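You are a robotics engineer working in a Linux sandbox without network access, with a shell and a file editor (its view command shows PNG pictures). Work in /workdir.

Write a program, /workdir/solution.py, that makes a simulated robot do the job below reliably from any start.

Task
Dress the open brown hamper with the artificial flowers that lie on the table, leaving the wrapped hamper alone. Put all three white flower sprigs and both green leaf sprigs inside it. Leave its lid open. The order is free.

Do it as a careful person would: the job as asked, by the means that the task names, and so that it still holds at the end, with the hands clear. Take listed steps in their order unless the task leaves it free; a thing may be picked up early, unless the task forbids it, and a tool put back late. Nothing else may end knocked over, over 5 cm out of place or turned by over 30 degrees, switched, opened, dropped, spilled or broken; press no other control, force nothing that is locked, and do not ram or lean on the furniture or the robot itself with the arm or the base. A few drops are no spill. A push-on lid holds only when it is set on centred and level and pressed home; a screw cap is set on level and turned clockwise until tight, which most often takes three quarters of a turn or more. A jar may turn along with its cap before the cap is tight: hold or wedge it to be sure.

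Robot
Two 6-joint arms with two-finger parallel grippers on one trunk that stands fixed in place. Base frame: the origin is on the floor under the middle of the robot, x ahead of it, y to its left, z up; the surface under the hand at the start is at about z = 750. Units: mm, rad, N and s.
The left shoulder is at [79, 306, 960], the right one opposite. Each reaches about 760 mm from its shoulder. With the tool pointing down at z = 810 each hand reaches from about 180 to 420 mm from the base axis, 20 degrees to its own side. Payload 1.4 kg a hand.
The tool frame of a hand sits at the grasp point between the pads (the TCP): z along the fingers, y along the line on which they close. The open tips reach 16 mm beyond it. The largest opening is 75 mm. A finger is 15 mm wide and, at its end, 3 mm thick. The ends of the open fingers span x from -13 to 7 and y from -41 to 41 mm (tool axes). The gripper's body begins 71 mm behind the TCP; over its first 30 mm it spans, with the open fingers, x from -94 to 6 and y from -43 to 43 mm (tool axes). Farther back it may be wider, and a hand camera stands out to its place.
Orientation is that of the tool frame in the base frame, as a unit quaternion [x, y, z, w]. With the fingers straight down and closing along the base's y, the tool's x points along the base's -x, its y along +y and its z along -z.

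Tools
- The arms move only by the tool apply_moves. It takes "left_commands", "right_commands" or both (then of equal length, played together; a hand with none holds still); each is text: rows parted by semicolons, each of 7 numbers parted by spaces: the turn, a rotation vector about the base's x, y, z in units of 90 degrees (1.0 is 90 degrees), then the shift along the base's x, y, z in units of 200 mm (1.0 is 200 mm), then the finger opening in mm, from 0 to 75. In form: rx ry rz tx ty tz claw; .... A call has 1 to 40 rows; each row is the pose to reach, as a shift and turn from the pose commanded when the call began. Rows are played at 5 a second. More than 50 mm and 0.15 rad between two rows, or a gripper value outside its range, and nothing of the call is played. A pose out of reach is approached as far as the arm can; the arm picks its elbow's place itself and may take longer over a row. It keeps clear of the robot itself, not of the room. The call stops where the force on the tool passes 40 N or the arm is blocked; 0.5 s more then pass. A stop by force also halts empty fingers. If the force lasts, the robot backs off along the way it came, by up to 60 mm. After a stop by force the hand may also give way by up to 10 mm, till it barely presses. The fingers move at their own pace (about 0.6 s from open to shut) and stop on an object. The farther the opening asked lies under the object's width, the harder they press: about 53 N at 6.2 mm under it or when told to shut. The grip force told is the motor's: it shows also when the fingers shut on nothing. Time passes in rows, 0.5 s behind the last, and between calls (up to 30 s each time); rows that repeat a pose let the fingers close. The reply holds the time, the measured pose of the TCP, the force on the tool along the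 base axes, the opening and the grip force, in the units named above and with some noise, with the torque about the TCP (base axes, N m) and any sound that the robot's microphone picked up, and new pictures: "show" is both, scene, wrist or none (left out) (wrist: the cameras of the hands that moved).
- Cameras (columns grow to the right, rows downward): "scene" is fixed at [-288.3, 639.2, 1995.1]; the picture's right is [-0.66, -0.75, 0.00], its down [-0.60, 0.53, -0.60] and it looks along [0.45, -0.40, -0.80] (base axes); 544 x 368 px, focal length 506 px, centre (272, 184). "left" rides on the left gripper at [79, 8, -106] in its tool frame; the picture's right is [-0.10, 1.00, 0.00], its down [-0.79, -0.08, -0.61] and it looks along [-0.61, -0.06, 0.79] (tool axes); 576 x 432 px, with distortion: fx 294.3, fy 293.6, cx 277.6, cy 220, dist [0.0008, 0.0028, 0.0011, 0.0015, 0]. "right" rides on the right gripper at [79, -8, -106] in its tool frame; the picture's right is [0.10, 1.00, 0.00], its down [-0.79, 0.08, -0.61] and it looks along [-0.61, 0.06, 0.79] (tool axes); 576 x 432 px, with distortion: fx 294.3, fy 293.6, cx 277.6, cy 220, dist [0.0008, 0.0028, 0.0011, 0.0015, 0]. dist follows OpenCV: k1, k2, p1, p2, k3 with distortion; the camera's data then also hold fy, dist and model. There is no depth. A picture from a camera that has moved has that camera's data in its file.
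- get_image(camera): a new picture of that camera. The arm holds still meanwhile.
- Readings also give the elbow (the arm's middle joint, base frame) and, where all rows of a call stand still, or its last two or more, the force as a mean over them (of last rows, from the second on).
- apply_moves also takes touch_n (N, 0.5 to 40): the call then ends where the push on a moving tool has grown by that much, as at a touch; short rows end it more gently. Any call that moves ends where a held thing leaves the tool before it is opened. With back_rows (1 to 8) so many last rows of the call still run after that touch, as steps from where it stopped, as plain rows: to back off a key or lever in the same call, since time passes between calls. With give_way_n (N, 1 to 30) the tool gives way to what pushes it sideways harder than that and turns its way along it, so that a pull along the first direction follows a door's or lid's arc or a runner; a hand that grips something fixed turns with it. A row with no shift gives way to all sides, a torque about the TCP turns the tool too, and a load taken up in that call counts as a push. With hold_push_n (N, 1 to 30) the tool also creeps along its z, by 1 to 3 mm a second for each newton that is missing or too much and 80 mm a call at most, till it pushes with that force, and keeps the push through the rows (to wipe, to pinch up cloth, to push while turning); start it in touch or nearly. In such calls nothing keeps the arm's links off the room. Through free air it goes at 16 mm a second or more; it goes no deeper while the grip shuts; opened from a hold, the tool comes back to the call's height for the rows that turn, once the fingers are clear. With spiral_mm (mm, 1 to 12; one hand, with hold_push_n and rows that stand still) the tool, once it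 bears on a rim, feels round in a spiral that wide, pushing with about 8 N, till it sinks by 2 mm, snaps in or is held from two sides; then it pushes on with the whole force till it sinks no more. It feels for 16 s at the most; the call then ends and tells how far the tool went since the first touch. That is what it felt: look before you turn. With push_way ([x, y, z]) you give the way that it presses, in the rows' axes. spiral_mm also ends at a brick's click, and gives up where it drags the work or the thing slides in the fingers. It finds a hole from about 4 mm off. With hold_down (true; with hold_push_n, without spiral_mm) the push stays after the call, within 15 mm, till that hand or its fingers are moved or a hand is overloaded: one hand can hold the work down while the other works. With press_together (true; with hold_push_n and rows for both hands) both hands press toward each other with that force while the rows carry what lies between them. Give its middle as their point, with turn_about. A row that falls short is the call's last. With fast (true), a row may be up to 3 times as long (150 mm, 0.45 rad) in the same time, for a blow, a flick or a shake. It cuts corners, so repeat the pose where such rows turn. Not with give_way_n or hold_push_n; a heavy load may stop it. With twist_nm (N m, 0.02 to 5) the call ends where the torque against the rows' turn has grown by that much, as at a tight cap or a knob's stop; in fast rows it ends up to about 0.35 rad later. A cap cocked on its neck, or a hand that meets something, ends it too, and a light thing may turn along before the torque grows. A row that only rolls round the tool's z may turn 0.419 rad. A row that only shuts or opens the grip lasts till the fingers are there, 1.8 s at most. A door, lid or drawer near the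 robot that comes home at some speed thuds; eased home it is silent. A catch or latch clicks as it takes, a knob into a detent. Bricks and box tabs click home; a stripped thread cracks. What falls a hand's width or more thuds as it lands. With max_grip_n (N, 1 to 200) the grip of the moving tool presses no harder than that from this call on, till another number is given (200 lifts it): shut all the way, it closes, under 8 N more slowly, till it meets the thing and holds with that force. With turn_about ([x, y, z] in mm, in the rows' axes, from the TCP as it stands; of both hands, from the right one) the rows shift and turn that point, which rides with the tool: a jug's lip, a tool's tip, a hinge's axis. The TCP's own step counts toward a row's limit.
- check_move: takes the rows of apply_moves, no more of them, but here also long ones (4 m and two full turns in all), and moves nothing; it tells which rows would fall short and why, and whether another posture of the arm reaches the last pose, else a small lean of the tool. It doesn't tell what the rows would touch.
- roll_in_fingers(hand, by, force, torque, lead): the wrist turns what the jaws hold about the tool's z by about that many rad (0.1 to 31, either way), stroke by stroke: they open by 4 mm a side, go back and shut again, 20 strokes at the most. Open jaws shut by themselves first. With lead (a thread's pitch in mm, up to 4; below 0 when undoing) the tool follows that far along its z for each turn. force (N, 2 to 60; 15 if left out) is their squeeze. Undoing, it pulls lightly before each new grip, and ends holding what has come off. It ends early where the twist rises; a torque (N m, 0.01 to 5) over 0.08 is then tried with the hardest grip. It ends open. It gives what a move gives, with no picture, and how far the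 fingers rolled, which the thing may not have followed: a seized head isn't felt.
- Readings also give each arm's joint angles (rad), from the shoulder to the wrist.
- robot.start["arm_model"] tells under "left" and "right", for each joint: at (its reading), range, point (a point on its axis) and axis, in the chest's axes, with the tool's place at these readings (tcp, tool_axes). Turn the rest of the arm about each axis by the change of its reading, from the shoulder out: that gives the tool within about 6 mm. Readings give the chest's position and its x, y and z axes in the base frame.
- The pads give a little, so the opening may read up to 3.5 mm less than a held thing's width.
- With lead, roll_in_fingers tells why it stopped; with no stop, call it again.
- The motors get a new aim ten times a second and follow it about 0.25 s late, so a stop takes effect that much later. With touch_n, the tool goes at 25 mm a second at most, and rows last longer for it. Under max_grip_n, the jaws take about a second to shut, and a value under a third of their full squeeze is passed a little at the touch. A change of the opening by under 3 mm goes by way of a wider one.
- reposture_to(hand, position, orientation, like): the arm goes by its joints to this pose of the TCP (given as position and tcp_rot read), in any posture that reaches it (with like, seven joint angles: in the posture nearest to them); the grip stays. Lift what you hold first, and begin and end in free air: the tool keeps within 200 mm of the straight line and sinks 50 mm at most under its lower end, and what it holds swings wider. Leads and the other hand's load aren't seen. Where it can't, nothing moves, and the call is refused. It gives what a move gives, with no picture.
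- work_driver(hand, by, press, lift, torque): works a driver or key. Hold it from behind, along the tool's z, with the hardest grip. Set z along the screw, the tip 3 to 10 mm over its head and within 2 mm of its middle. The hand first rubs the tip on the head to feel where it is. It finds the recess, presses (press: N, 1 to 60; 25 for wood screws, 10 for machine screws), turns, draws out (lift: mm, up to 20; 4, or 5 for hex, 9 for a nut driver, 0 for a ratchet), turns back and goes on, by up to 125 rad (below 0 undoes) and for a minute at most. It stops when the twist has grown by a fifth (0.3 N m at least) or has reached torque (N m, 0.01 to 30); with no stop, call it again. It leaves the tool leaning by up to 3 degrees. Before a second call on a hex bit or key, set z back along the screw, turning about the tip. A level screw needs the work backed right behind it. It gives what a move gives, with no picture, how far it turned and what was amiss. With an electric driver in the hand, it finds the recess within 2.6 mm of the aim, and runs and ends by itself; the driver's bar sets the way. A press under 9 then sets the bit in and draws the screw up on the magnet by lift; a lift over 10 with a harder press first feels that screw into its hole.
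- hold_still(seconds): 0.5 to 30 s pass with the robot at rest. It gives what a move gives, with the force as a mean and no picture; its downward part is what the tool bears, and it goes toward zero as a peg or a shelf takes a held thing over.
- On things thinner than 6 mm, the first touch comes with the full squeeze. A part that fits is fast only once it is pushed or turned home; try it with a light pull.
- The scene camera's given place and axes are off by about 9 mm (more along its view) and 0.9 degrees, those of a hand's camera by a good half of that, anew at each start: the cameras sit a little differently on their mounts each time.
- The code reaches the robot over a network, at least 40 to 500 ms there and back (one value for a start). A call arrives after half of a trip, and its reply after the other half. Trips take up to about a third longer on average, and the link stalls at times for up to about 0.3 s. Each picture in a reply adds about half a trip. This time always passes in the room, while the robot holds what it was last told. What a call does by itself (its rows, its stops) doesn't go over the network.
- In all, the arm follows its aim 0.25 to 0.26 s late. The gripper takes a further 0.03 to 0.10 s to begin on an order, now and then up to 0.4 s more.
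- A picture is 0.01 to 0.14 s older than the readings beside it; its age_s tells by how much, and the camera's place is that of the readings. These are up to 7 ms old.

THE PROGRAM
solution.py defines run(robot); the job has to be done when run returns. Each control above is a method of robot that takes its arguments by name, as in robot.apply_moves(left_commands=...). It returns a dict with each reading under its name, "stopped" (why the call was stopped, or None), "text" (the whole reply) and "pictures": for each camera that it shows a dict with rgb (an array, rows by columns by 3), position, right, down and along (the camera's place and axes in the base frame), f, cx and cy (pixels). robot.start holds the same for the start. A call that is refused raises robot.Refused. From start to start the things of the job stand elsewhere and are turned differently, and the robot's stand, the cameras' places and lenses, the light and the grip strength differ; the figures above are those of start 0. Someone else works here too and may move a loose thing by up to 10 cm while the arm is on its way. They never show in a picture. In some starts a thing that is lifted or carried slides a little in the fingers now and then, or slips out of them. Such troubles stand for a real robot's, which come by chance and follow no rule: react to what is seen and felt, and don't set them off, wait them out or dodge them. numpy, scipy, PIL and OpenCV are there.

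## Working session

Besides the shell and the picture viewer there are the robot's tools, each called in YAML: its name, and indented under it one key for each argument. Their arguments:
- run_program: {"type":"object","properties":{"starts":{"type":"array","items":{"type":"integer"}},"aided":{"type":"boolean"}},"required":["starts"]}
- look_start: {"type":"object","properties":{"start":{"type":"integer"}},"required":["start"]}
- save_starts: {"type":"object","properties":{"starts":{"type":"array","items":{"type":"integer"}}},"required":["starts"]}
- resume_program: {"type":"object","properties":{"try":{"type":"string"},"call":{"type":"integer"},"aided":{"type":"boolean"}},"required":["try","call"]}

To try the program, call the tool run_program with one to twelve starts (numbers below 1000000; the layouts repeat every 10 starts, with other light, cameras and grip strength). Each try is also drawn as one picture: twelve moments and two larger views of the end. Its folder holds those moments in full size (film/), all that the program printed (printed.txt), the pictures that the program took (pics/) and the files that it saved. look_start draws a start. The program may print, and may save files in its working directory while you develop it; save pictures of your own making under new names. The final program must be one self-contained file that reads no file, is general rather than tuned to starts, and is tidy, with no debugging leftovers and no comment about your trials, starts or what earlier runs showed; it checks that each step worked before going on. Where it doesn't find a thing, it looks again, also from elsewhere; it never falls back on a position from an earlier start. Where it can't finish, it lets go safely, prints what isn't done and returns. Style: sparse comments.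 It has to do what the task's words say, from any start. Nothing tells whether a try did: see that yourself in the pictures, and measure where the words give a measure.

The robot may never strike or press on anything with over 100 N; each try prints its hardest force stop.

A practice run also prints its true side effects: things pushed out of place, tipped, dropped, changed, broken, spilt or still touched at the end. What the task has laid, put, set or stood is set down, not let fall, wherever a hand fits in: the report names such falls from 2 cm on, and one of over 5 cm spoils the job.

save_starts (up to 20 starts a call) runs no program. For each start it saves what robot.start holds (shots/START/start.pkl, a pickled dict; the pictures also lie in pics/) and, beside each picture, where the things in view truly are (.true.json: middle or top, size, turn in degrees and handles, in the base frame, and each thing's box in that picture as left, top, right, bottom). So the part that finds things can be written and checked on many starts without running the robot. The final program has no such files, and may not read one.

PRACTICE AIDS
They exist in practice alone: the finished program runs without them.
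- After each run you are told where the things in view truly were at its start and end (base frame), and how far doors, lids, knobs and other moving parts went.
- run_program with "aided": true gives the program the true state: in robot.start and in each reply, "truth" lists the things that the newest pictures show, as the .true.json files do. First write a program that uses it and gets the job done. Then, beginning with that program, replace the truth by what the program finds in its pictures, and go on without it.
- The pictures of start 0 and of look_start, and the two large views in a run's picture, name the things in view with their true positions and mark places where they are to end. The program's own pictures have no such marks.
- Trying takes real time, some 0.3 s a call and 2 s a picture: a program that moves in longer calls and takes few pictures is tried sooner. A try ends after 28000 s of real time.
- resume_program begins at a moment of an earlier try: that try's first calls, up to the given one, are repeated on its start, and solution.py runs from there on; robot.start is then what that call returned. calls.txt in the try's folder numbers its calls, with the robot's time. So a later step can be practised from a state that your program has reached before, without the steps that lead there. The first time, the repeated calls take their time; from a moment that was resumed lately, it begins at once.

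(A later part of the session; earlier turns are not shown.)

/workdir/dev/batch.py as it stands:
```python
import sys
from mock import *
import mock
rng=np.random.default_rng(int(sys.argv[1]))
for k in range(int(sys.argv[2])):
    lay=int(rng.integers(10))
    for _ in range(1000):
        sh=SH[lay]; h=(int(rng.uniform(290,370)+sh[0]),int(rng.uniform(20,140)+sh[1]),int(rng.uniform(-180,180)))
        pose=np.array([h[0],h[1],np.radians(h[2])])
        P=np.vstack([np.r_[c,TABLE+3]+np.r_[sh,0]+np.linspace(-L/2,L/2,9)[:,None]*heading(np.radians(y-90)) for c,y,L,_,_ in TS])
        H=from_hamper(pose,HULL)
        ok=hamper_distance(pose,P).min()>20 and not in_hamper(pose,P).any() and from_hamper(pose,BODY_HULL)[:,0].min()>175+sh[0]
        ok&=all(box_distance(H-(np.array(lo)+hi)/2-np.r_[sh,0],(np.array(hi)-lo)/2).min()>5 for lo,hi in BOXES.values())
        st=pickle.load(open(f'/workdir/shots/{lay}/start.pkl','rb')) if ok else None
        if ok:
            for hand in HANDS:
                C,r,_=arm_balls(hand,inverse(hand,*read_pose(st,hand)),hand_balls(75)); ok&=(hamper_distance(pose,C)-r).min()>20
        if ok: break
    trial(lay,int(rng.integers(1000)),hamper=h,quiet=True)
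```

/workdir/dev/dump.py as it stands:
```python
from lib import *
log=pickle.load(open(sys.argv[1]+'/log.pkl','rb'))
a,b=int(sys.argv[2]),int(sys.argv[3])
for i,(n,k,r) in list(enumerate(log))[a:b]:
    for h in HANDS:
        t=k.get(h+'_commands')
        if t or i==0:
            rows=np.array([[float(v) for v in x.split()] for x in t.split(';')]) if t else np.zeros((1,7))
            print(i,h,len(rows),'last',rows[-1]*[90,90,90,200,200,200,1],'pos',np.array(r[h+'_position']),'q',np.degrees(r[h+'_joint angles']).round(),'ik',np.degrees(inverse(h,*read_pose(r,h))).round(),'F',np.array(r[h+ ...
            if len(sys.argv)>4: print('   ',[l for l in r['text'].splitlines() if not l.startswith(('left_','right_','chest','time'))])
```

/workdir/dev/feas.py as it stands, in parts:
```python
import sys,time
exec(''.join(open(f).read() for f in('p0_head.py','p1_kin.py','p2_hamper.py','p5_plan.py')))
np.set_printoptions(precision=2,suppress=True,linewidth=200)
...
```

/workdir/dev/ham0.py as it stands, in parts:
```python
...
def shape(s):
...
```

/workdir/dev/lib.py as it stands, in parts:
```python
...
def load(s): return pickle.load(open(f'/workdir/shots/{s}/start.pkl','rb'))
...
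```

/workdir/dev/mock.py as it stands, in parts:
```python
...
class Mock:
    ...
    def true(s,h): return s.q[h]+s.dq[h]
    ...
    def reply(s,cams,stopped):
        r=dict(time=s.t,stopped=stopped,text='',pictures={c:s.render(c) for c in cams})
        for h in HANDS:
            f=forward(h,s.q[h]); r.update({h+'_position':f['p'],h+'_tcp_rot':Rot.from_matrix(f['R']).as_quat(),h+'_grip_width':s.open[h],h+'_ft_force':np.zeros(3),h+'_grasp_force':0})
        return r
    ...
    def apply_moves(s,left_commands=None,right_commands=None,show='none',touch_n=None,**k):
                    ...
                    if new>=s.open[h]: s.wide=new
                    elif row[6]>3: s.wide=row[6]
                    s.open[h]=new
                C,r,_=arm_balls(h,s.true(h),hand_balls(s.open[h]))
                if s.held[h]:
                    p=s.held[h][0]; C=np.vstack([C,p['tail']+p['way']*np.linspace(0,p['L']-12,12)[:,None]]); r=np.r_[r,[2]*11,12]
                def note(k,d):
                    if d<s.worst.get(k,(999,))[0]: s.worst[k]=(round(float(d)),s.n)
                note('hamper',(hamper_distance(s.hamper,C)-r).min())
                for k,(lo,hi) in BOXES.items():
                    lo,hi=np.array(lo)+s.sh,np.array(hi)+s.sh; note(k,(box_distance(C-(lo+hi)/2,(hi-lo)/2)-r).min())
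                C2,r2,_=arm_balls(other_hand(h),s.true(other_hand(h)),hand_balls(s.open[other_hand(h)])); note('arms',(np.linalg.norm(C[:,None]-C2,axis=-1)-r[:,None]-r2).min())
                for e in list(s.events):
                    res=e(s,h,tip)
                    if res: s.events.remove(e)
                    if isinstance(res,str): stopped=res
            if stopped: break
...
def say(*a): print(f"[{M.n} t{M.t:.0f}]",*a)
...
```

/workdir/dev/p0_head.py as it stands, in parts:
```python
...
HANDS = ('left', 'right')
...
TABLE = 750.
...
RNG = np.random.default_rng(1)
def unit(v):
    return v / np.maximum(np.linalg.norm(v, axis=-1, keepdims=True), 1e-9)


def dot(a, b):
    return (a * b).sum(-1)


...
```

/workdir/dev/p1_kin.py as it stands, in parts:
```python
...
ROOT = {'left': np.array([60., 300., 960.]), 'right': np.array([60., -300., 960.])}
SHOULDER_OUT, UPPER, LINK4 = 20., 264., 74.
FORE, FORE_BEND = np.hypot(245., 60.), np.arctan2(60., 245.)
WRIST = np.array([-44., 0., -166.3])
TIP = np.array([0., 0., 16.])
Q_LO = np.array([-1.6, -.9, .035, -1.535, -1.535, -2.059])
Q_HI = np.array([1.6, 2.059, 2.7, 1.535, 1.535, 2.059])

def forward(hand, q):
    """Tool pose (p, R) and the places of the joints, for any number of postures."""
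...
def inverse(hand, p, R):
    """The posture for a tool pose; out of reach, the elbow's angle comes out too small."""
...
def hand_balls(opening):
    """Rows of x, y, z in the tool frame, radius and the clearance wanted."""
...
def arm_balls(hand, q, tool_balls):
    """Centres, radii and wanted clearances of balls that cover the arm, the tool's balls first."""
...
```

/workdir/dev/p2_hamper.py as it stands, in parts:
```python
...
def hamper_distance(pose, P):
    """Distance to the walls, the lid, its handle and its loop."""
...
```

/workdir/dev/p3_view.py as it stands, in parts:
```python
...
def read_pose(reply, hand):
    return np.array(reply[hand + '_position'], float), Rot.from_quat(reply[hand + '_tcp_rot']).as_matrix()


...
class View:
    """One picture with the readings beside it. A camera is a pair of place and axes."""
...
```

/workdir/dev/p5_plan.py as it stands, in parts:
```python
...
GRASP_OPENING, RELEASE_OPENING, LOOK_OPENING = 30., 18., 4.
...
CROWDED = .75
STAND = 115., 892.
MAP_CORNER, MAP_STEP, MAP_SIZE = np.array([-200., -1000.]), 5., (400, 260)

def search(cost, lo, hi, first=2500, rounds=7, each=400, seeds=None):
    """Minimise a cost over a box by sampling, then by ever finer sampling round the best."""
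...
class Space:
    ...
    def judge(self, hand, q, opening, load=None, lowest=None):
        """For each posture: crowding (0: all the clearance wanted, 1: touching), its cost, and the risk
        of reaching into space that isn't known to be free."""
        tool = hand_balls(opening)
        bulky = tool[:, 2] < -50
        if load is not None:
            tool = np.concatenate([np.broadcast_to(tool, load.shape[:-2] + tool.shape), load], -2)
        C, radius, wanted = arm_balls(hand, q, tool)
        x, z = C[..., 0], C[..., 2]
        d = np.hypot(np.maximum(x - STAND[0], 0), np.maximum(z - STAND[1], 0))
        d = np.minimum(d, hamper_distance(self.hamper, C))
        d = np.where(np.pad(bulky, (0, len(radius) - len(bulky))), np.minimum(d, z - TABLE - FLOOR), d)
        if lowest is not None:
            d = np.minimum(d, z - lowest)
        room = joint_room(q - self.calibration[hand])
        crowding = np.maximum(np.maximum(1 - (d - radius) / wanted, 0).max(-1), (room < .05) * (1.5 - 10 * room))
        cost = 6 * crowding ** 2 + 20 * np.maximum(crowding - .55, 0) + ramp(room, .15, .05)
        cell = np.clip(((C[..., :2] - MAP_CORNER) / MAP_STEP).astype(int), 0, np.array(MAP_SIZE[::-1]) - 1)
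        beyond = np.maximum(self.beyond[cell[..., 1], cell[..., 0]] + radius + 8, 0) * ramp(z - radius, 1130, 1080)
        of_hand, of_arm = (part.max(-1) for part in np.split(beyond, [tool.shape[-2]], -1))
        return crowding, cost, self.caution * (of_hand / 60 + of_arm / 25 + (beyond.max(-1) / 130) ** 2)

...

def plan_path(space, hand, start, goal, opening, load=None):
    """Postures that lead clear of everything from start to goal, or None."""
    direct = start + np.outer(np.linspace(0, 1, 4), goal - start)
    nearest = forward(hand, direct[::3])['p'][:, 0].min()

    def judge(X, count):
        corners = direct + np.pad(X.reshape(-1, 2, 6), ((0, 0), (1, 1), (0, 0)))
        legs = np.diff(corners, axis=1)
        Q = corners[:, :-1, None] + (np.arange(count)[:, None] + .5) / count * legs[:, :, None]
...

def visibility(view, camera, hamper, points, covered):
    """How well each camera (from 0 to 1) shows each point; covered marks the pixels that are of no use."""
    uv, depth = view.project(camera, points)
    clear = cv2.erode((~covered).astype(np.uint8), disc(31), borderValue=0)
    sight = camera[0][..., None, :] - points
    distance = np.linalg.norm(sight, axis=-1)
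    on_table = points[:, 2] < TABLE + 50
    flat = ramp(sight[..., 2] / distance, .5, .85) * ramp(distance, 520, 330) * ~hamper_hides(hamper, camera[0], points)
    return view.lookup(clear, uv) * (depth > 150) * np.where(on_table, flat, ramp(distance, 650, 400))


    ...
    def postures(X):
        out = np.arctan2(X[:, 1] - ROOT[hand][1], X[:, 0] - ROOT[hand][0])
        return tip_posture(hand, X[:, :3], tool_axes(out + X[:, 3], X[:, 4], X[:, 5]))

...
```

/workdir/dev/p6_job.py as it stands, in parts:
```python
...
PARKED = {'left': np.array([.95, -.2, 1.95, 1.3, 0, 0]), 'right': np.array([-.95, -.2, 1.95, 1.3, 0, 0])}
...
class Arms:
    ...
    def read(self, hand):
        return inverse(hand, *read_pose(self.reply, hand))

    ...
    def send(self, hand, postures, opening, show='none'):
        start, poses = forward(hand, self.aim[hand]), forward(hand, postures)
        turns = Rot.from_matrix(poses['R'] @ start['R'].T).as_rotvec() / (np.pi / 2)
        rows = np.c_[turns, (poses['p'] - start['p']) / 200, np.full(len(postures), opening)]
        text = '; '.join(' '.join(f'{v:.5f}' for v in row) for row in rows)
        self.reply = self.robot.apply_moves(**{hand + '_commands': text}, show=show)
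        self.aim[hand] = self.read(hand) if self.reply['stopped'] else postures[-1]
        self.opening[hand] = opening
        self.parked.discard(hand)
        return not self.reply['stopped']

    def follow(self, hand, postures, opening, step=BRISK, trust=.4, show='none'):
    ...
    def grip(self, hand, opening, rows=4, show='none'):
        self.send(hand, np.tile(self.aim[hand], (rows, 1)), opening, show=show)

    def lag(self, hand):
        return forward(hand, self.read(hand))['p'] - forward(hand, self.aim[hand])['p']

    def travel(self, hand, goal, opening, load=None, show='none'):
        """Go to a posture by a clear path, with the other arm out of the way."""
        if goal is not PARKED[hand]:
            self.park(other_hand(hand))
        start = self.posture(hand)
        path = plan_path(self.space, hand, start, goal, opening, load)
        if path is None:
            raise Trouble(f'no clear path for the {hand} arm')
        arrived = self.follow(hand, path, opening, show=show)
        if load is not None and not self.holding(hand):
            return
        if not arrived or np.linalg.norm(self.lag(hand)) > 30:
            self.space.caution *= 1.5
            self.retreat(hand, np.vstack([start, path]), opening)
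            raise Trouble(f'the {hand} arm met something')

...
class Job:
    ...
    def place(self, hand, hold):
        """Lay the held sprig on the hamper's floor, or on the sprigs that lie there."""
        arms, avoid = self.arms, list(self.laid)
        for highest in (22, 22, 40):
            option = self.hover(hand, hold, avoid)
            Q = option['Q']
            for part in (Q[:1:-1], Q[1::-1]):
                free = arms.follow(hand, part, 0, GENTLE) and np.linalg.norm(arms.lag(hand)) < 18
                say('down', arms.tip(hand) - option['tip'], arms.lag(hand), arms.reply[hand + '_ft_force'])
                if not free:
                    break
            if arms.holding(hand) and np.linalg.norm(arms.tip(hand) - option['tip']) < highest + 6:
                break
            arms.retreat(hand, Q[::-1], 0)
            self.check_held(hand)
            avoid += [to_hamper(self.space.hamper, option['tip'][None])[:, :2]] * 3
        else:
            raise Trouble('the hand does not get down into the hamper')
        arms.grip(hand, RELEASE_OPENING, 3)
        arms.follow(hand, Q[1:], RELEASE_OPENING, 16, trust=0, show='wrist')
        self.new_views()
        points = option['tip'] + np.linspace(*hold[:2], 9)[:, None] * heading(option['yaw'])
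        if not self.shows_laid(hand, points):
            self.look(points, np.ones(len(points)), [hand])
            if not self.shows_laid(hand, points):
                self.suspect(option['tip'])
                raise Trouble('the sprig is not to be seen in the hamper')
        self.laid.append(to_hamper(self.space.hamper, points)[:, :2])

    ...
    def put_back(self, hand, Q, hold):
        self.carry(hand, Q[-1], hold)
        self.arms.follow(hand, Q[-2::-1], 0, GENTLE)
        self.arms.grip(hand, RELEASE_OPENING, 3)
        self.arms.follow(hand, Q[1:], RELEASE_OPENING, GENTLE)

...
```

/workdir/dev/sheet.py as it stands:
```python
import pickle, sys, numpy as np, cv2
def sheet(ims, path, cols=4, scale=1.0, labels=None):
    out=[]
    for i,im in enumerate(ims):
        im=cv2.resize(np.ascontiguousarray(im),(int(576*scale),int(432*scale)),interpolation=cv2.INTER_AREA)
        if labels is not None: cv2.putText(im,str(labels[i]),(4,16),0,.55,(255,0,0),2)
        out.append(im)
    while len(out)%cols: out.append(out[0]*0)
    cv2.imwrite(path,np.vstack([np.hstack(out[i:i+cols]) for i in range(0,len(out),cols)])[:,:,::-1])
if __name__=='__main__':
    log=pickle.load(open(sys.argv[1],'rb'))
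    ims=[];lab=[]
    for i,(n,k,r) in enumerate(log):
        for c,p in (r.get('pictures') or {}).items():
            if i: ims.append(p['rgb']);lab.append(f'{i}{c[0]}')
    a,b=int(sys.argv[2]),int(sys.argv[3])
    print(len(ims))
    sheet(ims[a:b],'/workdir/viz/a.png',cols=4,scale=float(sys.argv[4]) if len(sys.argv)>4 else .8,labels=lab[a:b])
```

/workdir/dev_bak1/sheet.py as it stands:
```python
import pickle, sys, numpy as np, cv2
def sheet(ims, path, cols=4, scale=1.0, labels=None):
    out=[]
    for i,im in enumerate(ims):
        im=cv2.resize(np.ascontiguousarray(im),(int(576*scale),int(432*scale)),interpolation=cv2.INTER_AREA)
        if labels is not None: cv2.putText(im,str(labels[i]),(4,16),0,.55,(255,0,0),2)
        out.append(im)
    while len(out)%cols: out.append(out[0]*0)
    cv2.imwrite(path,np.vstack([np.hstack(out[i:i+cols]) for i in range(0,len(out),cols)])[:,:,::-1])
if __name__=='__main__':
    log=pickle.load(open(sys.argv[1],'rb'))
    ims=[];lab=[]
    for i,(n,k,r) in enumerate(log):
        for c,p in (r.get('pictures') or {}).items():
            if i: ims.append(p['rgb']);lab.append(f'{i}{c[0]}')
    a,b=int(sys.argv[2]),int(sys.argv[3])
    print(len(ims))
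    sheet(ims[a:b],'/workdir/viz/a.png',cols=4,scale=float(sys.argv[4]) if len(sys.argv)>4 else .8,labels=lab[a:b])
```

```bash
cd /workdir/dev; export OMP_NUM_THREADS=1 OPENBLAS_NUM_THREADS=1; python3 - <<'EOF'
from lib import *
log=pickle.load(open('../runs/006_start27/log.pkl','rb'))
print([k for k in log[1][2]]); print(log[1][2]['text'])
st=load(0); v=View(st,'scene'); 
def hit(u,w,z):
    d=v.given[1]@np.r_[(np.array([u,w])-v.centre)/v.focal,1]; return v.given[0]+d*(z-v.given[0][2])/d[2]
print(hit(408,270,892),hit(408,270,880))
import glob
for f in sorted(glob.glob('../runs/00[4-6]*/log.pkl')):
    L=pickle.load(open(f,'rb'))
    print(f,[(i,[l[:140] for l in r['text'].splitlines() if 'reach' in l or 'heard' in l]) for i,(n,k,r) in enumerate(L) if 'reach' in r['text'] or 'heard' in r['text']][:4])
EOF
tail -n +22 /tmp/batch1.txt | cut -c1-330; cd /workdir; python3 -c "
import cv2
im=cv2.imread('shots/7/pics/000_scene.png') if __import__('os').path.exists('shots/7/pics/000_scene.png') else None
print(None if im is None else im.shape)"; ls shots/7 shots/7/pics
```

```text
['stopped', 'text', 'time', 'left_position', 'left_tcp_rot', 'left_ft_force', 'left_torque', 'left_grip_width', 'left_grasp_force', 'left_joint angles', 'left_elbow', 'left hand out of reach, approached as far as the arm can', 'right_position', 'right_tcp_rot', 'right_ft_force', 'right_torque', 'right_grip_width', 'right_grasp_force', 'right_joint angles', 'right_elbow', "left joints allow a turn about the tool's z of", 'chest position', 'chest axes', 'pictures']
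time: 6.9
left_position: [143.1, 372.8, 923.8]
left_tcp_rot: [-0.102, 0.931, 0.232, -0.262]
left_ft_force: [-0.4, 0.2, -0.1]
left_torque: [-0.05, -0.08, -0.02]
left_grip_width: 18.2
left_grasp_force: 0.1
left_joint angles: [-0.112, 0.058, 0.0, 2.3, 1.358, 2.023, 0.243]
left_elbow: [95.0, 304.0, 1224.1]
left hand out of reach, approached as far as the arm can: row 12 (row 12: the arm would meet the robot's body; short by 12.0 mm and 0.017 rad)
right_position: [397.4, -299.3, 883.4]
right_tcp_rot: [-0.005, 1.0, -0.004, 0.001]
right_ft_force: [0.1, 0.2, -0.3]
right_torque: [0.0, 0.01, -0.01]
right_grip_width: 75.0
right_grasp_force: 0.1
right_joint angles: [0.005, 0.468, 0.0, 1.632, 1.04, 1.578, -0.005]
right_elbow: [198.9, -299.0, 1196.1]
left joints allow a turn about the tool's z of: [0.0, -1.745]
chest position: [0.1, -0.2, 960.1]
chest axes: [[1.0, 0.0, 0.0], [0.0, 1.0, 0.0], [0.0, 0.0, 1.0]]
[-76.7  11.4 892. ] [-74.4   4.6 880. ]
../runs/004_start0/log.pkl []
../runs/005_start1/log.pkl []
../runs/005_start2/log.pkl [(17, ['heard: thud']), (58, ['heard: thud']), (71, ['heard: thud'])]
../runs/005_start3/log.pkl []
../runs/005_start4/log.pkl []
../runs/006_start21/log.pkl []
../runs/006_start23/log.pkl []
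../runs/006_start25/log.pkl [(70, ['heard: thud'])]
../runs/006_start27/log.pkl [(1, ["left hand out of reach, approached as far as the arm can: row 12 (row 12: the arm would meet the robot's body; short by 12.0 mm and 0.017 ra"]), (2, ["left hand out of reach, approached as far as the arm can: row 2 (row 2: the arm would meet the robot's body; short by 8.0 mm and 0.07 rad)"]), (4, ["left hand out of reach, approached as far as the arm can: row 10 (row 10: the arm would meet the robot's body; short by 20.0 mm and 0.035 ra"]), (5, ["left hand out of reach, approached as far as the arm can: row 6 (row 6: the arm would meet the robot's body; short by 14.0 mm and 0.052 rad)"])]
RESULT 9 277 (434, 36, 0) 5 t249 calls 73 pics 42 cpu 27 {'joint': 9, 'hamper': (13, 46), 'organiser': (43, 64), 'wrapped': (50, 35), 'tin': (41, 35), 'jar': (123, 35), 'arms': (247, 45)} falls [4, 8, 6, 4, 5] ['5 of 5 sprigs are in the hamper']
RESULT 3 424 (356, 86, 174) 5 t230 calls 67 pics 44 cpu 27 {'joint': 9, 'hamper': (6, 15), 'organiser': (43, 59), 'wrapped': (48, 32), 'tin': (41, 33), 'jar': (128, 32), 'arms': (238, 13)} falls [6, 8, 9, 1, 5] ['5 of 5 sprigs are in the hamper']
(368, 544, 3)
shots/7:
pics
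start.pkl

shots/7/pics:
000_left.json
000_left.png
000_left.true.json
000_right.json
000_right.png
000_right.true.json
000_scene.json
000_scene.png
000_scene.true.json
```

```bash
cd /workdir/runs; grep -vE "path|hamper \[|match" 006_start25/say.txt | cut -c1-200 | tail -32; echo; grep -E "down|place|transfer|grip|laid" 006_start23/say.txt | cut -c1-200
```

```text
[39 t130] look left gain 0.30 cost -5.4
[43 t149] found [<[544. 394.] a318 L154 st103 r22>, <[553. 349.] a359 L87 st57 r22>]
[43 t149] look left gain 0.82 cost -15.8
[44 t155] found []
[44 t155] look left gain 0.95 cost -18.7
[45 t158] found [<[534. 404.] a317 L182 st126 r22>, <[554. 353.] a181 L154 st121 r22 W>]
[45 t158] look left gain 0.91 cost -17.0
[47 t167] found [<[546. 403.] a319 L164 st114 r22 W>, <[559. 356.] a179 L155 st120 r22 W>]
[47 t167] transfer left <[546. 403.] a319 L164 st114 r22 W> [89.2  0.4 10.9 10.5  1.2] cost 1.8 [-0. -0.]
[48 t175] again (array([ 1.6, -7. ,  0. ]), -2)
[49 t177] again (array([ 5. , -3.4,  0. ]), 0)
[49 t177] low [-3.6  5.4 34.2] offset -2.0
[50 t179] pressed [-4.3  1.4 11.2] [-3.4  1.3 25.4] [-9.6, -0.7, 12.2]
[51 t181] grip 2.6 [-7.5 -3.9 -1.9]
[52 t183] place [18.8  9.1  0.8  0.8  0.3 -3.5  7.7] cost 0.1 crowding -0.00
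[54 t192] place [17.8  7.6  0.8  0.8  0.3 -2.4  7.7] cost 0.1 crowding 0.02
[55 t195] down [ 1.2 -2.4 63.5] [ 1.2 -2.3  3.4] [-1.0, 1.6, 1.0]
[56 t197] down [-1.1 -0.4  1.8] [-1.  -0.4  1.8] [-5.2, 4.9, 2.7]
[58 t202] laid 97
[58 t202] look left gain 0.98 cost -19.0
[60 t209] found [<[550. 347.] a179 L150 st119 r22 W>]
[60 t209] transfer left <[550. 347.] a179 L150 st119 r22 W> [86.2  2.  12.6 -1.6  6.8] cost 0.9 [-0.   2.7]
[61 t215] again (array([ 9.9, -1.9,  0. ]), -1)
[62 t217] again (array([2.1, 1.2, 0. ]), 0)
[62 t217] low [-2.6 -2.8 29.8] offset -2.0
[63 t219] pressed [ 1.8 -0.9  0.3] [ 1.9 -0.9 14.3] [-4.9, -0.3, 6.4]
[64 t220] grip 2.2 [ 3.4  2.4 -0.5]
[65 t223] place [ 3.1 34.5 19.1  0.1 -0.2 -0.3  6.5] cost 0.6 crowding 0.02
[67 t232] place [ 8.9 36.  19.1  0.1 -0.2 -3.5  5.9] cost 0.5 crowding 0.08
[68 t236] down [ 1.2 -3.5 64.1] [ 1.1 -3.5  3.9] [-6.4, 2.7, 2.0]
[69 t238] down [ 7.5 -7.5 13.2] [ 6.9 -7.3 12.6] [0.4, 0.0, 2.8]
[71 t242] laid 142

[7 t32] transfer left <[413. 450.] a318 L179 st125 r22 W> [65.   1.  -1.3 10.3  0.1] cost 1.2 [-0.   4.5]
[11 t46] grip 2.7 [-3.3 -4.5  0. ]
[12 t48] place [ 0.7  0.1 -3.3  1.2  0.2 -0.9  1.5] cost 0.0 crowding -0.00
[14 t57] place [ 4.4 -0.4 -3.3  1.2  0.2 -0.6  1.2] cost 0.0 crowding -0.00
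[15 t61] down [ 1.4 -1.8 66.4] [ 1.2 -1.6  6.6] [0.3, -1.0, 1.5]
[16 t63] down [ 1.4 -2.1  4.2] [ 1.4 -2.1  4.2] [-2.1, 1.0, 3.2]
[18 t68] laid 170
[24 t94] transfer right <[409. -87.] a179 L173 st128 r22 W> [85.3  1.3 10.  22.9  9.6] cost 9.5 [53.4 42.6]
[28 t108] grip 2.3 [ 0.4  0.7 -0.3]
[29 t110] place [ 24.1  -3.  -25.5   0.9  -7.2 -19.7   5.2] cost 2.6 crowding 0.48
[31 t122] place [ 25.2  -1.4 -25.4   0.9  -6.5 -19.7   5.4] cost 2.7 crowding 0.51
[32 t126] down [ 1.1  1.4 67.9] [1.1 1.3 7.8] [0.0, 1.2, 1.6]
[33 t128] down [3.2 5.  7.4] [3.  4.8 7.3] [-0.6, -0.8, 1.3]
[35 t132] laid 135
[38 t152] transfer left <[441. 397.] a178 L150 st122 r22 W> [82.3  1.5 15.7  0.2  6.2] cost 0.9 [-0.   1.2]
[42 t166] grip 2.3 [7.6 1.2 0.1]
[43 t168] place [-11.9 -36.6  18.2   1.2  -2.   -3.3   3.8] cost 0.3 crowding 0.13
[45 t177] place [-12.7 -36.6  18.5   1.2  -2.   -4.    1.6] cost 0.3 crowding 0.13
[46 t181] down [ 3.  -0.9 65. ] [ 2.7 -1.   5.2] [0.3, 0.2, 1.7]
[47 t183] down [ 7.6 -3.3 10.7] [ 7.1 -3.3 10.9] [-0.1, -0.4, 3.7]
[49 t188] laid 133
[51 t198] transfer right <[ 379. -199.] a269 L182 st137 r22 W> [81.3  1.3 -1.3  1.2  0.5] cost 2.2 [13.2 40.3]
[58 t228] grip 2.7 [ 6.6  0.5 -0.5]
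[59 t230] place [ 11.5   6.7 -25.7   0.5  -3.3 -16.5   5.8] cost 2.5 crowding 0.46
[61 t241] place [ 12.4   6.7 -25.7   0.5  -3.3 -16.4   3.9] cost 2.4 crowding 0.45
[62 t244] place [ 11.    6.7 -25.7   0.5  -3.5 -16.    3.9] cost 2.4 crowding 0.45
[63 t247] down [-1.   1.3 62.1] [-0.9  1.4  2.1] [-2.4, -3.4, 0.7]
[64 t250] down [1.8 4.3 7.1] [1.7 4.  7. ] [-0.2, 0.3, 1.9]
[66 t254] laid 162
[68 t263] transfer right <[ 476. -245.] a273 L216 st158 r22 W> [ 74.2   1.2  -9.3 -12.5   2. ] cost 5.0 [-0.  35.7]
[73 t279] grip 2.7 [-3.3 -1.8 -1.4]
[74 t282] place [ -0.1  -6.4 -28.    0.2   0.7 -13.1   9.1] cost 2.4 crowding 0.41
[76 t294] place [ -5.8  -7.9 -28.    0.2  -1.4 -11.4   7.7] cost 2.2 crowding 0.40
[77 t298] down [-0.9  2.  62.6] [-0.8  2.   2.6] [-8.4, -10.8, -0.8]
[78 t300] down [ 3.9  6.3 15.6] [ 3.6  5.9 15.4] [-4.2, -5.4, 3.8]
[80 t305] laid 181
```

View /workdir/runs/006_start25/film.png

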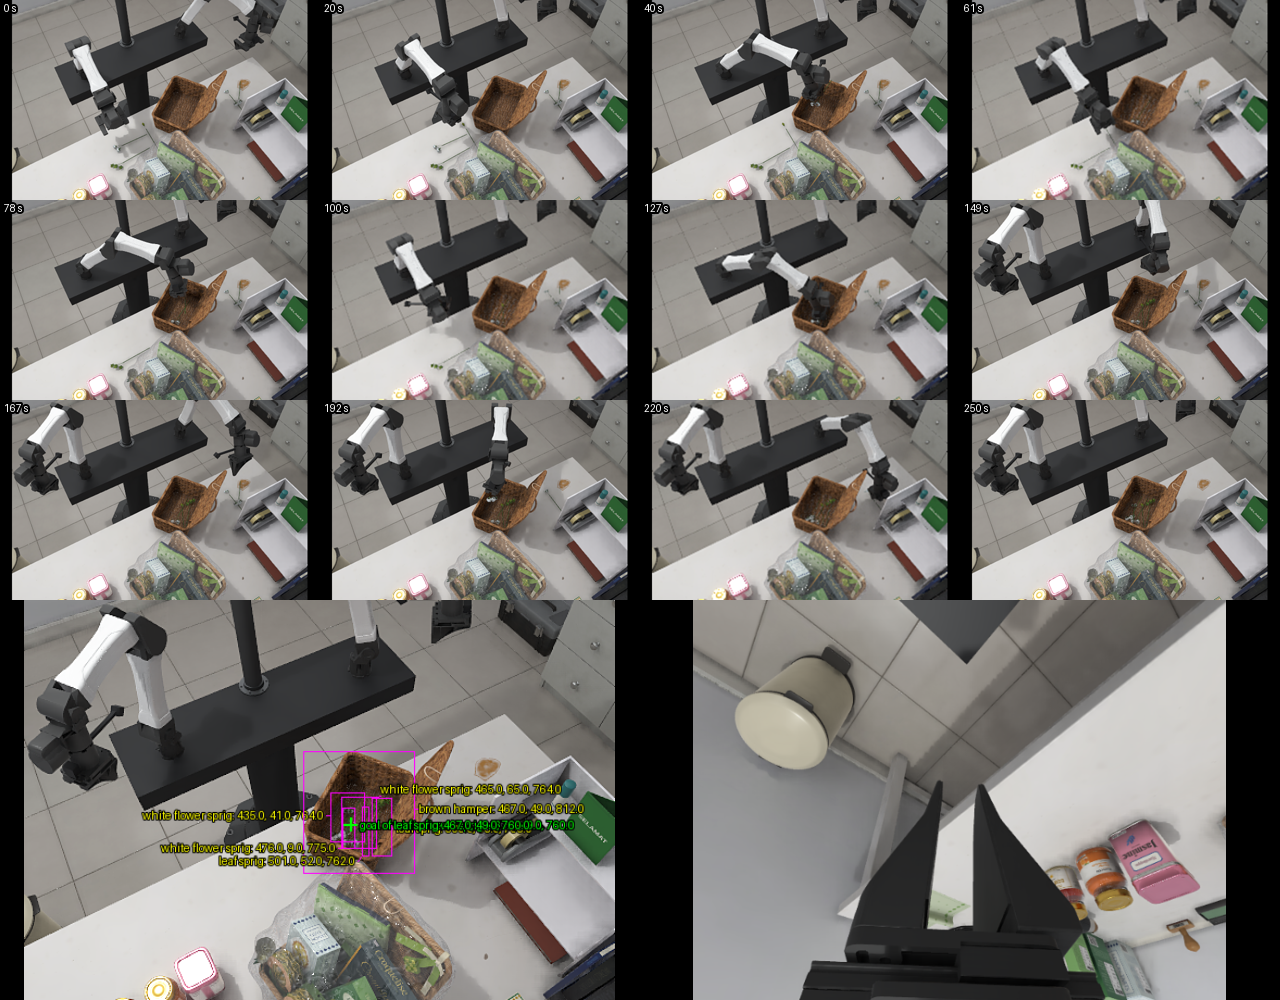

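```bash
cd /workdir/dev; export OMP_NUM_THREADS=1; cat > pv.py <<'EOF'
import pickle,sys
from sheet import sheet
log=pickle.load(open(sys.argv[1]+'/log.pkl','rb'))
ims=[];lab=[]
for a in sys.argv[2:]:
    i=int(a.rstrip('s'))
    for c,p in log[i][2]['pictures'].items():
        if (c=='scene')==a.endswith('s'): ims.append(p['rgb']);lab.append(f'{i}{c[0]}')
sheet(ims,'/workdir/viz/a.png',cols=min(len(ims),3),scale=1. if len(ims)<7 else .8,labels=lab)
EOF
python3 pv.py ../runs/006_start25 62 67 71 54 58 47; python3 dump.py ../runs/006_start25 66 72 t | cut -c1-300
```

```text
66 left 19 last [  22.5  -35.   -19.2  -23.5 -121.4  340.     0. ] pos [ 507.6  222.7 1176.7] q [ 20.  16.   0.  54.  60. 113. -20.] ik [-20.  16.  54.  60.  23.  20.] F [ 5.2 -1.4  3.5] None
    ["left joints allow a turn about the tool's z of: [1.745, -2.443]"]
67 left 19 last [ -10.6   39.3  -13.1  -43.5 -187.7 -246.7    0. ] pos [463.5  37.2 942.8] q [34. 43.  0. 53. 66. 91. -5.] ik [-34.  43.  53.  66.   1.   5.] F [-9.6  7.  -3.8] None
    ["left joints allow a turn about the tool's z of: [1.92, -2.094]"]
68 left 11 last [   0.9    7.2   -0.1   -1.5   -4.9 -107.3    0. ] pos [461.5  28.  836.7] q [34. 53.  0. 59. 57. 88. -4.] ik [-34.  53.  59.  57.  -2.   4.] F [-6.4  2.7  2. ] None
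    ["left joints allow a turn about the tool's z of: [1.92, -2.094]"]
69 left 7 last [  0.5   0.9   0.1  -0.7   1.6 -61.3   0. ] pos [467.1  24.4 785.6] q [34. 57.  0. 63. 47. 87. -4.] ik [-34.  57.  63.  47.  -2.   4.] F [0.4 0.  2.8] None
    ["left joints allow a turn about the tool's z of: [1.92, -2.094]"]
70 left 3 last [ 0.  0.  0.  0.  0.  0. 18.] pos [462.1  27.9 776.2] q [34. 58.  0. 63. 48. 87. -4.] ik [-34.  58.  63.  48.  -3.   4.] F [-2.5  0.6  0.6] None
    ["left joints allow a turn about the tool's z of: [1.92, -2.094]", 'heard: thud']
71 left 13 last [ -3.4  -4.8   0.   -0.1   0.1 163.5  18. ] pos [459.   30.8 926.7] q [34. 47.  0. 51. 68. 87. -4.] ik [-33.  47.  50.  68.  -3.   4.] F [ 8.  -5.1  1.2] None
    ["left joints allow a turn about the tool's z of: [1.92, -2.094]"]
```

View /workdir/viz/a.png

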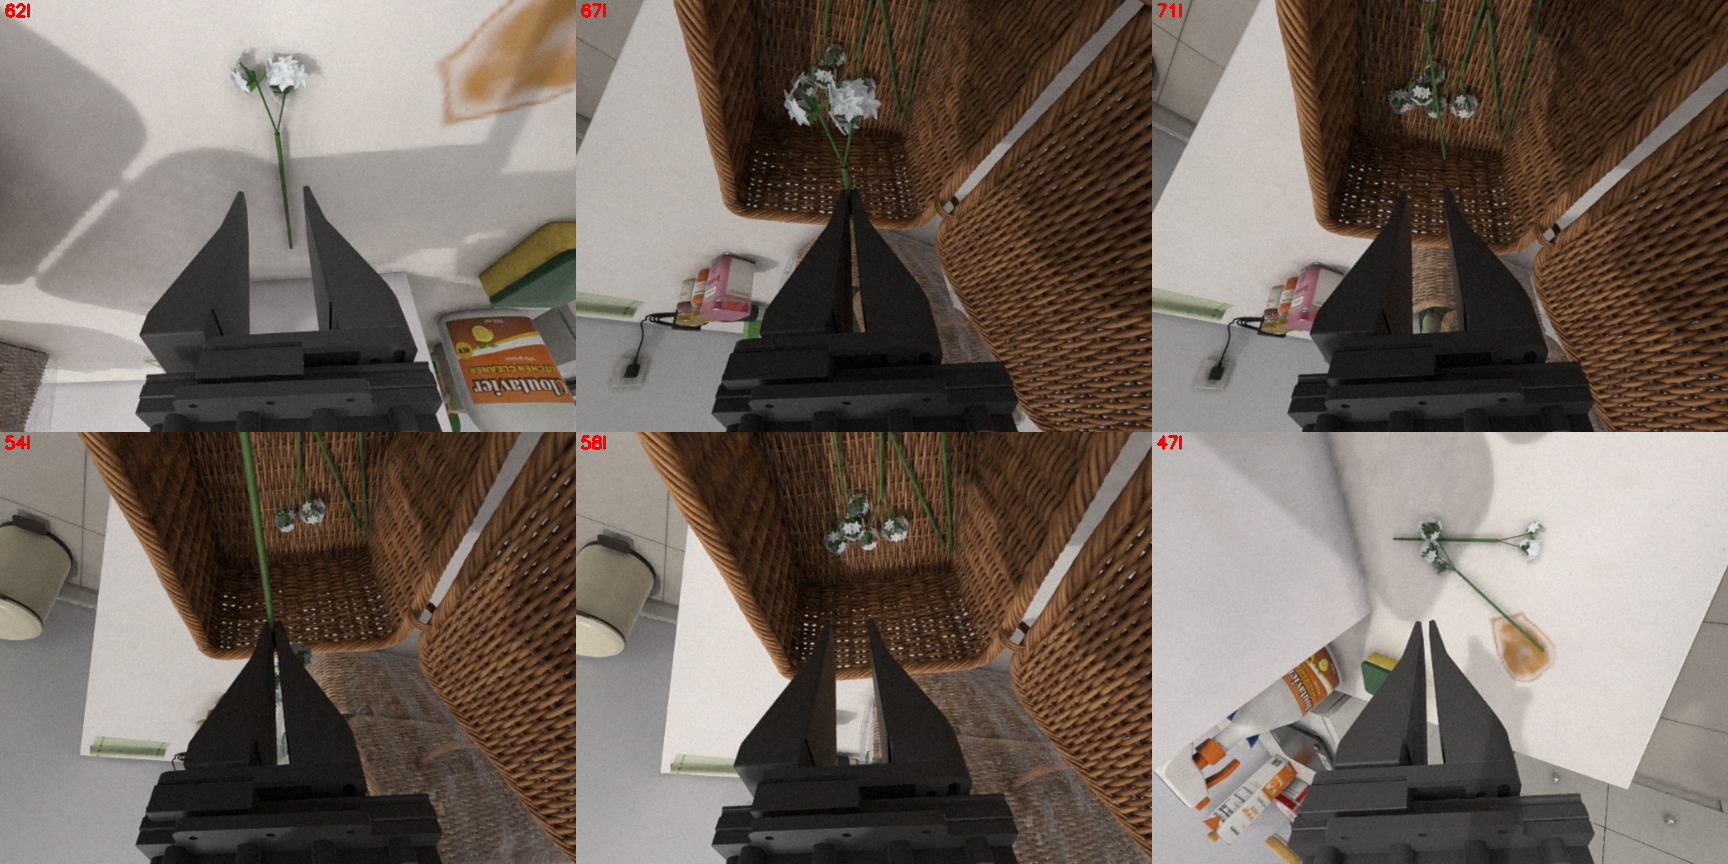

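```bash
cd /workdir/dev; export OMP_NUM_THREADS=1; python3 - <<'EOF'
from lib import *
import glob
def selfd(h,q,op):
    f=forward(h,q); C,r,w=arm_balls(h,q,hand_balls(op)); n=len(hand_balls(op))
    way=unit(f['elbow']-f['shoulder']); d=C[:n]-f['shoulder']; up=np.linalg.norm(d-np.clip(d@way,0,UPPER)[:,None]*way,axis=1)-r[:n]
    col=np.hypot(np.linalg.norm((C[:n]-ROOT[h])[:,:2],axis=1),np.maximum(C[:n,2]-960,0))-r[:n]
    wf=unit(f['knuckle']-f['elbow']); d=C[:n]-f['elbow']; fo=np.linalg.norm(d-np.clip(d@wf,0,FORE)[:,None]*wf,axis=1)-r[:n]
    st=np.hypot(np.maximum(C[:,0]-STAND[0],0),np.maximum(C[:,2]-STAND[1],0))-r
    return f"upper {up.min():.0f}({up.argmin()}) col {col.min():.0f}({col.argmin()}) fore {fo.min():.0f}({fo.argmin()}) stand {st.min():.0f}({st.argmin()})",up.min(),fo.min()
log=pickle.load(open('../runs/006_start27/log.pkl','rb'))
for i,(n,k,r) in enumerate(log):
    if 'out of reach' in r['text']: print(i,selfd('left',inverse('left',*read_pose(r,'left')),18)[0],[l[55:150] for l in r['text'].splitlines() if 'reach' in l])
    if i>22: break
for f in sorted(glob.glob('../runs/00[4-6]*/log.pkl'))[:-1]:
    L=pickle.load(open(f,'rb'))
    A=[selfd(h,inverse(h,*read_pose(r,h)),18) for n,k,r in L for h in HANDS]
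    print(f,min(A,key=lambda a:a[1])[0],'|',min(A,key=lambda a:a[2])[0])
print(selfd('left',PARKED['left'],18))
EOF
tail -n +24 /tmp/batch1.txt | cut -c1-330
```

```text
1 upper 28(24) col 94(24) fore 77(19) stand 26(9) ["n: row 12 (row 12: the arm would meet the robot's body; short by 12.0 mm and 0.017 rad)"]
2 upper 27(24) col 93(24) fore 77(19) stand 26(9) ["n: row 2 (row 2: the arm would meet the robot's body; short by 8.0 mm and 0.07 rad)"]
4 upper 33(24) col 79(24) fore 79(19) stand 46(0) ["n: row 10 (row 10: the arm would meet the robot's body; short by 20.0 mm and 0.035 rad)"]
5 upper 40(24) col 78(24) fore 79(19) stand 46(0) ["n: row 6 (row 6: the arm would meet the robot's body; short by 14.0 mm and 0.052 rad)"]
10 upper 31(0) col 221(24) fore 3(19) stand 88(37) ["n: row 8 (row 8: the arm can't take that pose from this posture; short by 4.0 mm and 0.017 rad)"]
11 upper 24(0) col 218(24) fore 1(19) stand 88(37) ['n: row 2 (row 2: joint 4 at its end (1 is at the shoulder); short by 11.0 mm and 0.035 rad)']
12 upper 50(11) col 226(24) fore 0(19) stand 89(37) ['n: row 2 (row 2: joint 4 at its end (1 is at the shoulder); short by 6.0 mm and 0.052 rad)']
13 upper 48(11) col 220(24) fore 1(19) stand 88(37) ["n: row 1 (row 1: the arm can't take that pose from this posture; short by 12.0 mm and 0.035 rad"]
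14 upper 50(1) col 252(24) fore -5(6) stand 95(37) ['n: row 23 (row 23: joint 4 at its end (1 is at the shoulder); short by 4.0 mm and 0.052 rad)']
15 upper 49(1) col 252(24) fore -5(6) stand 95(37) ['n: row 2 (row 2: joint 4 at its end (1 is at the shoulder); short by 6.0 mm and 0.07 rad)']
16 upper 92(6) col 231(24) fore 12(19) stand 91(37) ['n: row 8 (row 8: joint 1 at its end (1 is at the shoulder); short by 8.0 mm and 0.035 rad)']
17 upper 70(6) col 151(24) fore 2(19) stand 92(37) ['n: row 6 (row 6: joint 2 at its end (1 is at the shoulder); short by 7.0 mm and 0.052 rad)']
18 upper 65(6) col 136(24) fore -10(19) stand 93(37) ['n: row 5 (row 5: joint 1, 2 at its end (1 is at the shoulder); short by 4.0 mm and 0.052 rad)']
19 upper 65(6) col 136(24) fore -10(19) stand 93(37) ['n: row 1 (row 1: joint 1, 2 at its end (1 is at the shoulder); short by 6.0 mm and 0.105 rad)']
20 upper 66(6) col 139(24) fore -9(19) stand 93(37) ['n: row 2 (row 2: joint 1 at its end (1 is at the shoulder); short by 8.0 mm and 0.052 rad)']
21 upper 32(1) col 124(24) fore -15(19) stand 91(37) ["n: row 16 (row 16: the arm would meet the robot's body; short by 5.0 mm and 0.105 rad)"]
22 upper 32(1) col 124(24) fore -15(19) stand 91(37) ["n: row 1 (row 1: the arm would meet the robot's body; short by 3.0 mm and 0.052 rad)"]
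23 upper 32(1) col 124(24) fore -15(19) stand 91(37) ["n: row 1 (row 1: the arm would meet the robot's body; short by 4.0 mm and 0.052 rad)"]
../runs/004_start0/log.pkl upper 71(24) col 92(24) fore 79(19) stand 85(24) | upper 197(24) col 232(24) fore 78(19) stand 96(37)
../runs/005_start1/log.pkl upper 171(24) col 235(24) fore 79(19) stand 89(37) | upper 213(24) col 282(24) fore 79(19) stand 88(37)
../runs/005_start2/log.pkl upper 80(24) col 143(24) fore 79(19) stand 88(0) | upper 183(24) col 260(6) fore 75(19) stand 91(37)
../runs/005_start3/log.pkl upper 170(24) col 235(24) fore 79(19) stand 89(37) | upper 170(24) col 235(24) fore 79(19) stand 89(37)
../runs/005_start4/log.pkl upper 81(24) col 149(24) fore 79(19) stand 94(9) | upper 203(24) col 358(24) fore 77(19) stand 95(37)
../runs/006_start21/log.pkl upper 72(24) col 112(24) fore 78(19) stand 95(37) | upper 254(24) col 357(24) fore 75(19) stand 95(37)
../runs/006_start23/log.pkl upper 68(24) col 127(24) fore 79(19) stand 93(37) | upper 266(19) col 458(17) fore 75(19) stand 70(37)
../runs/006_start25/log.pkl upper 85(24) col 152(24) fore 79(19) stand 95(37) | upper 203(24) col 369(24) fore 77(19) stand 93(37)
('upper 88(24) col 151(24) fore 79(19) stand 95(37)', np.float64(87.8982063514821), np.float64(79.29999999999991))
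RESULT 1 2 (399, 35, 110) 5 t277 calls 78 pics 42 cpu 29 {'joint': 9, 'hamper': (5, 21), 'organiser': (43, 37), 'wrapped': (61, 53), 'tin': (44, 55), 'jar': (120, 53), 'arms': (299, 61)} falls [5, 4, 2, 5, 4] ['5 of 5 sprigs are in the hamper']
RESULT 3 831 (360, 82, -8) 5 t231 calls 70 pics 44 cpu 27 {'joint': 9, 'hamper': (11, 18), 'organiser': (43, 62), 'wrapped': (51, 34), 'tin': (42, 35), 'jar': (129, 35), 'arms': (250, 41)} falls [6, 6, 6, 4, 5] ['5 of 5 sprigs are in the hamper']
```

```bash
cd /workdir/dev; export OMP_NUM_THREADS=1; pkill -f batch.py; tail -n +26 /tmp/batch1.txt | cut -c1-330; python3 - <<'EOF'
s=open('p1_kin.py').read()
s+='''

def robot_distance(hand, q, C, tool_count):
    """Distance of an arm's balls to the stand and the mast, and of the tool's balls to its own upper arm."""
    x, y, z = np.moveaxis(C, -1, 0)
    d = np.minimum(np.hypot(np.maximum(x - STAND[0], 0), np.maximum(z - STAND[1], 0)), np.hypot(x - MAST[0], y) - MAST[1])
    f = forward(hand, q)
    way = (f['elbow'] - f['shoulder'])[..., None, :] / UPPER
    offset = C[..., :tool_count, :] - f['shoulder'][..., None, :]
    upper = np.linalg.norm(offset - np.clip(dot(offset, way), -40, UPPER)[..., None] * way, axis=-1) - 45
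    d[..., :tool_count] = np.minimum(d[..., :tool_count], upper)
    return d
'''
s=s.replace("TIP = np.array([0., 0., 16.])\n","TIP = np.array([0., 0., 16.])\nSTAND, MAST = (115., 892.), (-75., 35.)  # front and top; x and radius\n")
open('p1_kin.py','w').write(s)

s=open('p5_plan.py').read()
s=s.replace("STAND = 115., 892.\n","")
s=s.replace('''        x, z = C[..., 0], C[..., 2]
        d = np.hypot(np.maximum(x - STAND[0], 0), np.maximum(z - STAND[1], 0))
        d = np.minimum(d, hamper_distance(self.hamper, C))
''','''        z = C[..., 2]
        d = np.minimum(robot_distance(hand, q, C, tool.shape[-2]), hamper_distance(self.hamper, C))
''')
old=s[s.index("def plan_path"):s.index("def visibility")]
new='''def hump(values, floor=0.):
    """How far values along a path rise above the floor, leaving aside what only fades away from either end."""
    fading = np.maximum(np.minimum.accumulate(values, -1), np.minimum.accumulate(values[..., ::-1], -1)[..., ::-1])
    return (values - np.maximum(fading, floor)).max(-1)


def plan_path(space, hand, start, goal, opening, load=None):
    """Postures that lead clear of everything from start to goal, or None."""
    direct = start + np.outer(np.linspace(0, 1, 4), goal - start)
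    nearest = forward(hand, direct[::3])['p'][:, 0].min()

    def judge(X, count):
        corners = direct + np.pad(X.reshape(-1, 2, 6), ((0, 0), (1, 1), (0, 0)))
        legs = np.diff(corners, axis=1)
        Q = corners[:, :-1, None] + np.linspace(0, 1, count)[:, None] * legs[:, :, None]
        Q = Q.reshape(len(X), -1, 6)
        crowding, cost, risk = space.judge(hand, Q, opening, load, lowest=TABLE + 40)
        if load is not None:
            cost += (np.maximum(nearest - forward(hand, Q)['p'][..., 0], 0) / 60) ** 2
        length = np.linalg.norm(legs * [2, 1.5, 1.5, 1, 1, .5], axis=-1)
        cost = 2 * hump(cost) + 5 * hump(risk) + 2 * (cost + 4 * risk).mean(1) + (.6 * length + .15 * length ** 2).sum(1)
        return corners, crowding, risk, cost

    x, path = np.zeros(12), None
    for span, count, first in ((.6, 9, 400), (1.1, 13, 1200), (1.5, 17, 2400)):
        seeds = np.vstack([x, RNG.normal(size=(200, 12)) * np.linspace(0, span / 2, 200)[:, None]])
        x, _ = search(lambda X: judge(X, count)[3], [-span] * 12, [span] * 12, first, 14, first // 5, seeds)
        corners, crowding, risk, _ = (value[0] for value in judge(x[None], 40))
        say('path', span, '%.2f %.2f %.2f' % (crowding.max(), hump(crowding), hump(risk)))
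        if hump(crowding, CROWDED) < .05:
            path = corners[1:]
            if hump(risk) < .25 and hump(crowding, .35) < .05:
                break
    return path


'''
s=s.replace(old,new)
open('p5_plan.py','w').write(s)

s=open('p6_job.py').read()
s=s.replace('''        self.aim[hand] = self.read(hand) if self.reply['stopped'] else postures[-1]
        self.opening[hand] = opening
        self.parked.discard(hand)
        return not self.reply['stopped']
''','''        cut_short = self.reply['stopped'] or 'out of reach' in self.reply['text']
        self.aim[hand] = self.read(hand) if cut_short else postures[-1]
        self.opening[hand] = opening
        self.parked.discard(hand)
        return not cut_short
''')
s=s.replace('''    def lag(self, hand):''','''    def release(self, hand):
        """Stop pressing, then open."""
        self.send(hand, self.read(hand)[None], 0)
        self.grip(hand, RELEASE_OPENING, 3)

    def lag(self, hand):''')
s=s.replace("        arms.grip(hand, RELEASE_OPENING, 3)\n","        arms.release(hand)\n").replace("        self.arms.grip(hand, RELEASE_OPENING, 3)\n","        self.arms.release(hand)\n")
s=s.replace("self.space.caution *= 1.5","self.space.caution = 2.")
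open('p6_job.py','w').write(s)
s=open('mock.py').read()
s=s.replace("note('hamper',","note('self',(robot_distance(h,s.true(h),C[:38],25)-r[:38]).min()); note('hamper',")
open('mock.py','w').write(s)
EOF
(python3 mock.py 7 0 1 2 3 > /tmp/m1.txt 2>&1 &) ; python3 mock.py 4 5 6 8 9 | cut -c1-300; sleep 5; cut -c1-300 /tmp/m1.txt
```

```text
RESULT 0 639 (311, 54, 160) 5 t283 calls 80 pics 44 cpu 30 {'joint': 8, 'hamper': (12, 43), 'organiser': (15, 3), 'wrapped': (39, 1), 'tin': (42, 27), 'jar': (115, 25), 'arms': (97, 43)} falls [5, 6, 6, 3, 3] ['5 of 5 sprigs are in the hamper']
RESULT 7 961 (441, 3, 76) 5 t344 calls 92 pics 56 cpu 35 {'joint': 9, 'hamper': (11, 20), 'organiser': (42, 84), 'wrapped': (43, 24), 'tin': (40, 55), 'jar': (128, 55), 'arms': (305, 34)} falls [4, 5, 5, 3, 7] ['5 of 5 sprigs are in the hamper']
RESULT 4 4 None 5 t254 calls 77 pics 42 cpu 35 {'joint': 9, 'self': (35, 2), 'hamper': (7, 19), 'organiser': (16, 68), 'wrapped': (56, 36), 'tin': (44, 38), 'jar': (130, 38), 'arms': (335, 2)} falls [2, 6, 2, 6, 8] ['5 of 5 sprigs are in the hamper']
RESULT 5 5 None 5 t353 calls 103 pics 64 cpu 56 {'joint': 9, 'self': (40, 7), 'hamper': (11, 12), 'organiser': (41, 95), 'wrapped': (44, 14), 'tin': (40, 46), 'jar': (128, 46), 'arms': (152, 57)} falls [5, 4, 7, 3, 4] ['5 of 5 sprigs are in the hamper']
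RESULT 6 6 None 5 t279 calls 86 pics 50 cpu 38 {'joint': 9, 'self': (43, 45), 'hamper': (10, 5), 'organiser': (43, 77), 'wrapped': (52, 36), 'tin': (41, 36), 'jar': (128, 36), 'arms': (284, 47)} falls [5, 3, 4, 4, 3] ['5 of 5 sprigs are in the hamper']
RESULT 8 8 None 5 t289 calls 83 pics 42 cpu 34 {'joint': 9, 'self': (42, 19), 'hamper': (0, 31), 'organiser': (41, 28), 'wrapped': (45, 72), 'tin': (40, 73), 'jar': (128, 73), 'arms': (219, 17)} falls [3, 7, 6, 3, 4] ['5 of 5 sprigs are in the hamper']
RESULT 9 9 None 5 t232 calls 74 pics 42 cpu 39 {'joint': 9, 'self': (29, 1), 'hamper': (15, 40), 'organiser': (42, 65), 'wrapped': (60, 33), 'tin': (44, 35), 'jar': (129, 34), 'arms': (312, 29)} falls [3, 5, 4, 4, 5] ['5 of 5 sprigs are in the hamper']
RESULT 7 7 None 5 t284 calls 82 pics 44 cpu 43 {'joint': 9, 'self': (22, 1), 'hamper': (10, 42), 'organiser': (-34, 29), 'wrapped': (56, 59), 'tin': (41, 60), 'jar': (127, 60), 'arms': (293, 67)} falls [4, 4, 7, 5, 4] ['5 of 5 sprigs are in the hamper']
RESULT 0 0 None 5 t266 calls 78 pics 42 cpu 35 {'joint': 9, 'self': (18, 65), 'hamper': (15, 47), 'organiser': (22, 3), 'wrapped': (33, 1), 'tin': (44, 69), 'jar': (129, 68), 'arms': (166, 19)} falls [3, 5, 7, 3, 6] ['5 of 5 sprigs are in the hamper']
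RESULT 1 1 None 5 t288 calls 84 pics 46 cpu 50 {'joint': 9, 'self': (18, 70), 'hamper': (5, 71), 'organiser': (-10, 76), 'wrapped': (57, 42), 'tin': (39, 40), 'jar': (112, 40), 'arms': (201, 50)} falls [5, 9, 7, 4, 2] ['5 of 5 sprigs are in the hamper']
RESULT 2 2 None 5 t253 calls 78 pics 44 cpu 35 {'joint': 9, 'self': (44, 47), 'hamper': (4, 1), 'organiser': (42, 40), 'wrapped': (51, 68), 'tin': (41, 69), 'jar': (127, 68), 'arms': (165, 4)} falls [4, 3, 5, 8, 8] ['5 of 5 sprigs are in the hamper']
RESULT 3 3 None 5 t311 calls 88 pics 44 cpu 42 {'joint': 9, 'self': (39, 58), 'hamper': (1, 22), 'organiser': (30, 64), 'wrapped': (41, 28), 'tin': (42, 77), 'jar': (129, 77), 'arms': (154, 21)} falls [8, 6, 3, 1, 6] ['5 of 5 sprigs are in the hamper']
```

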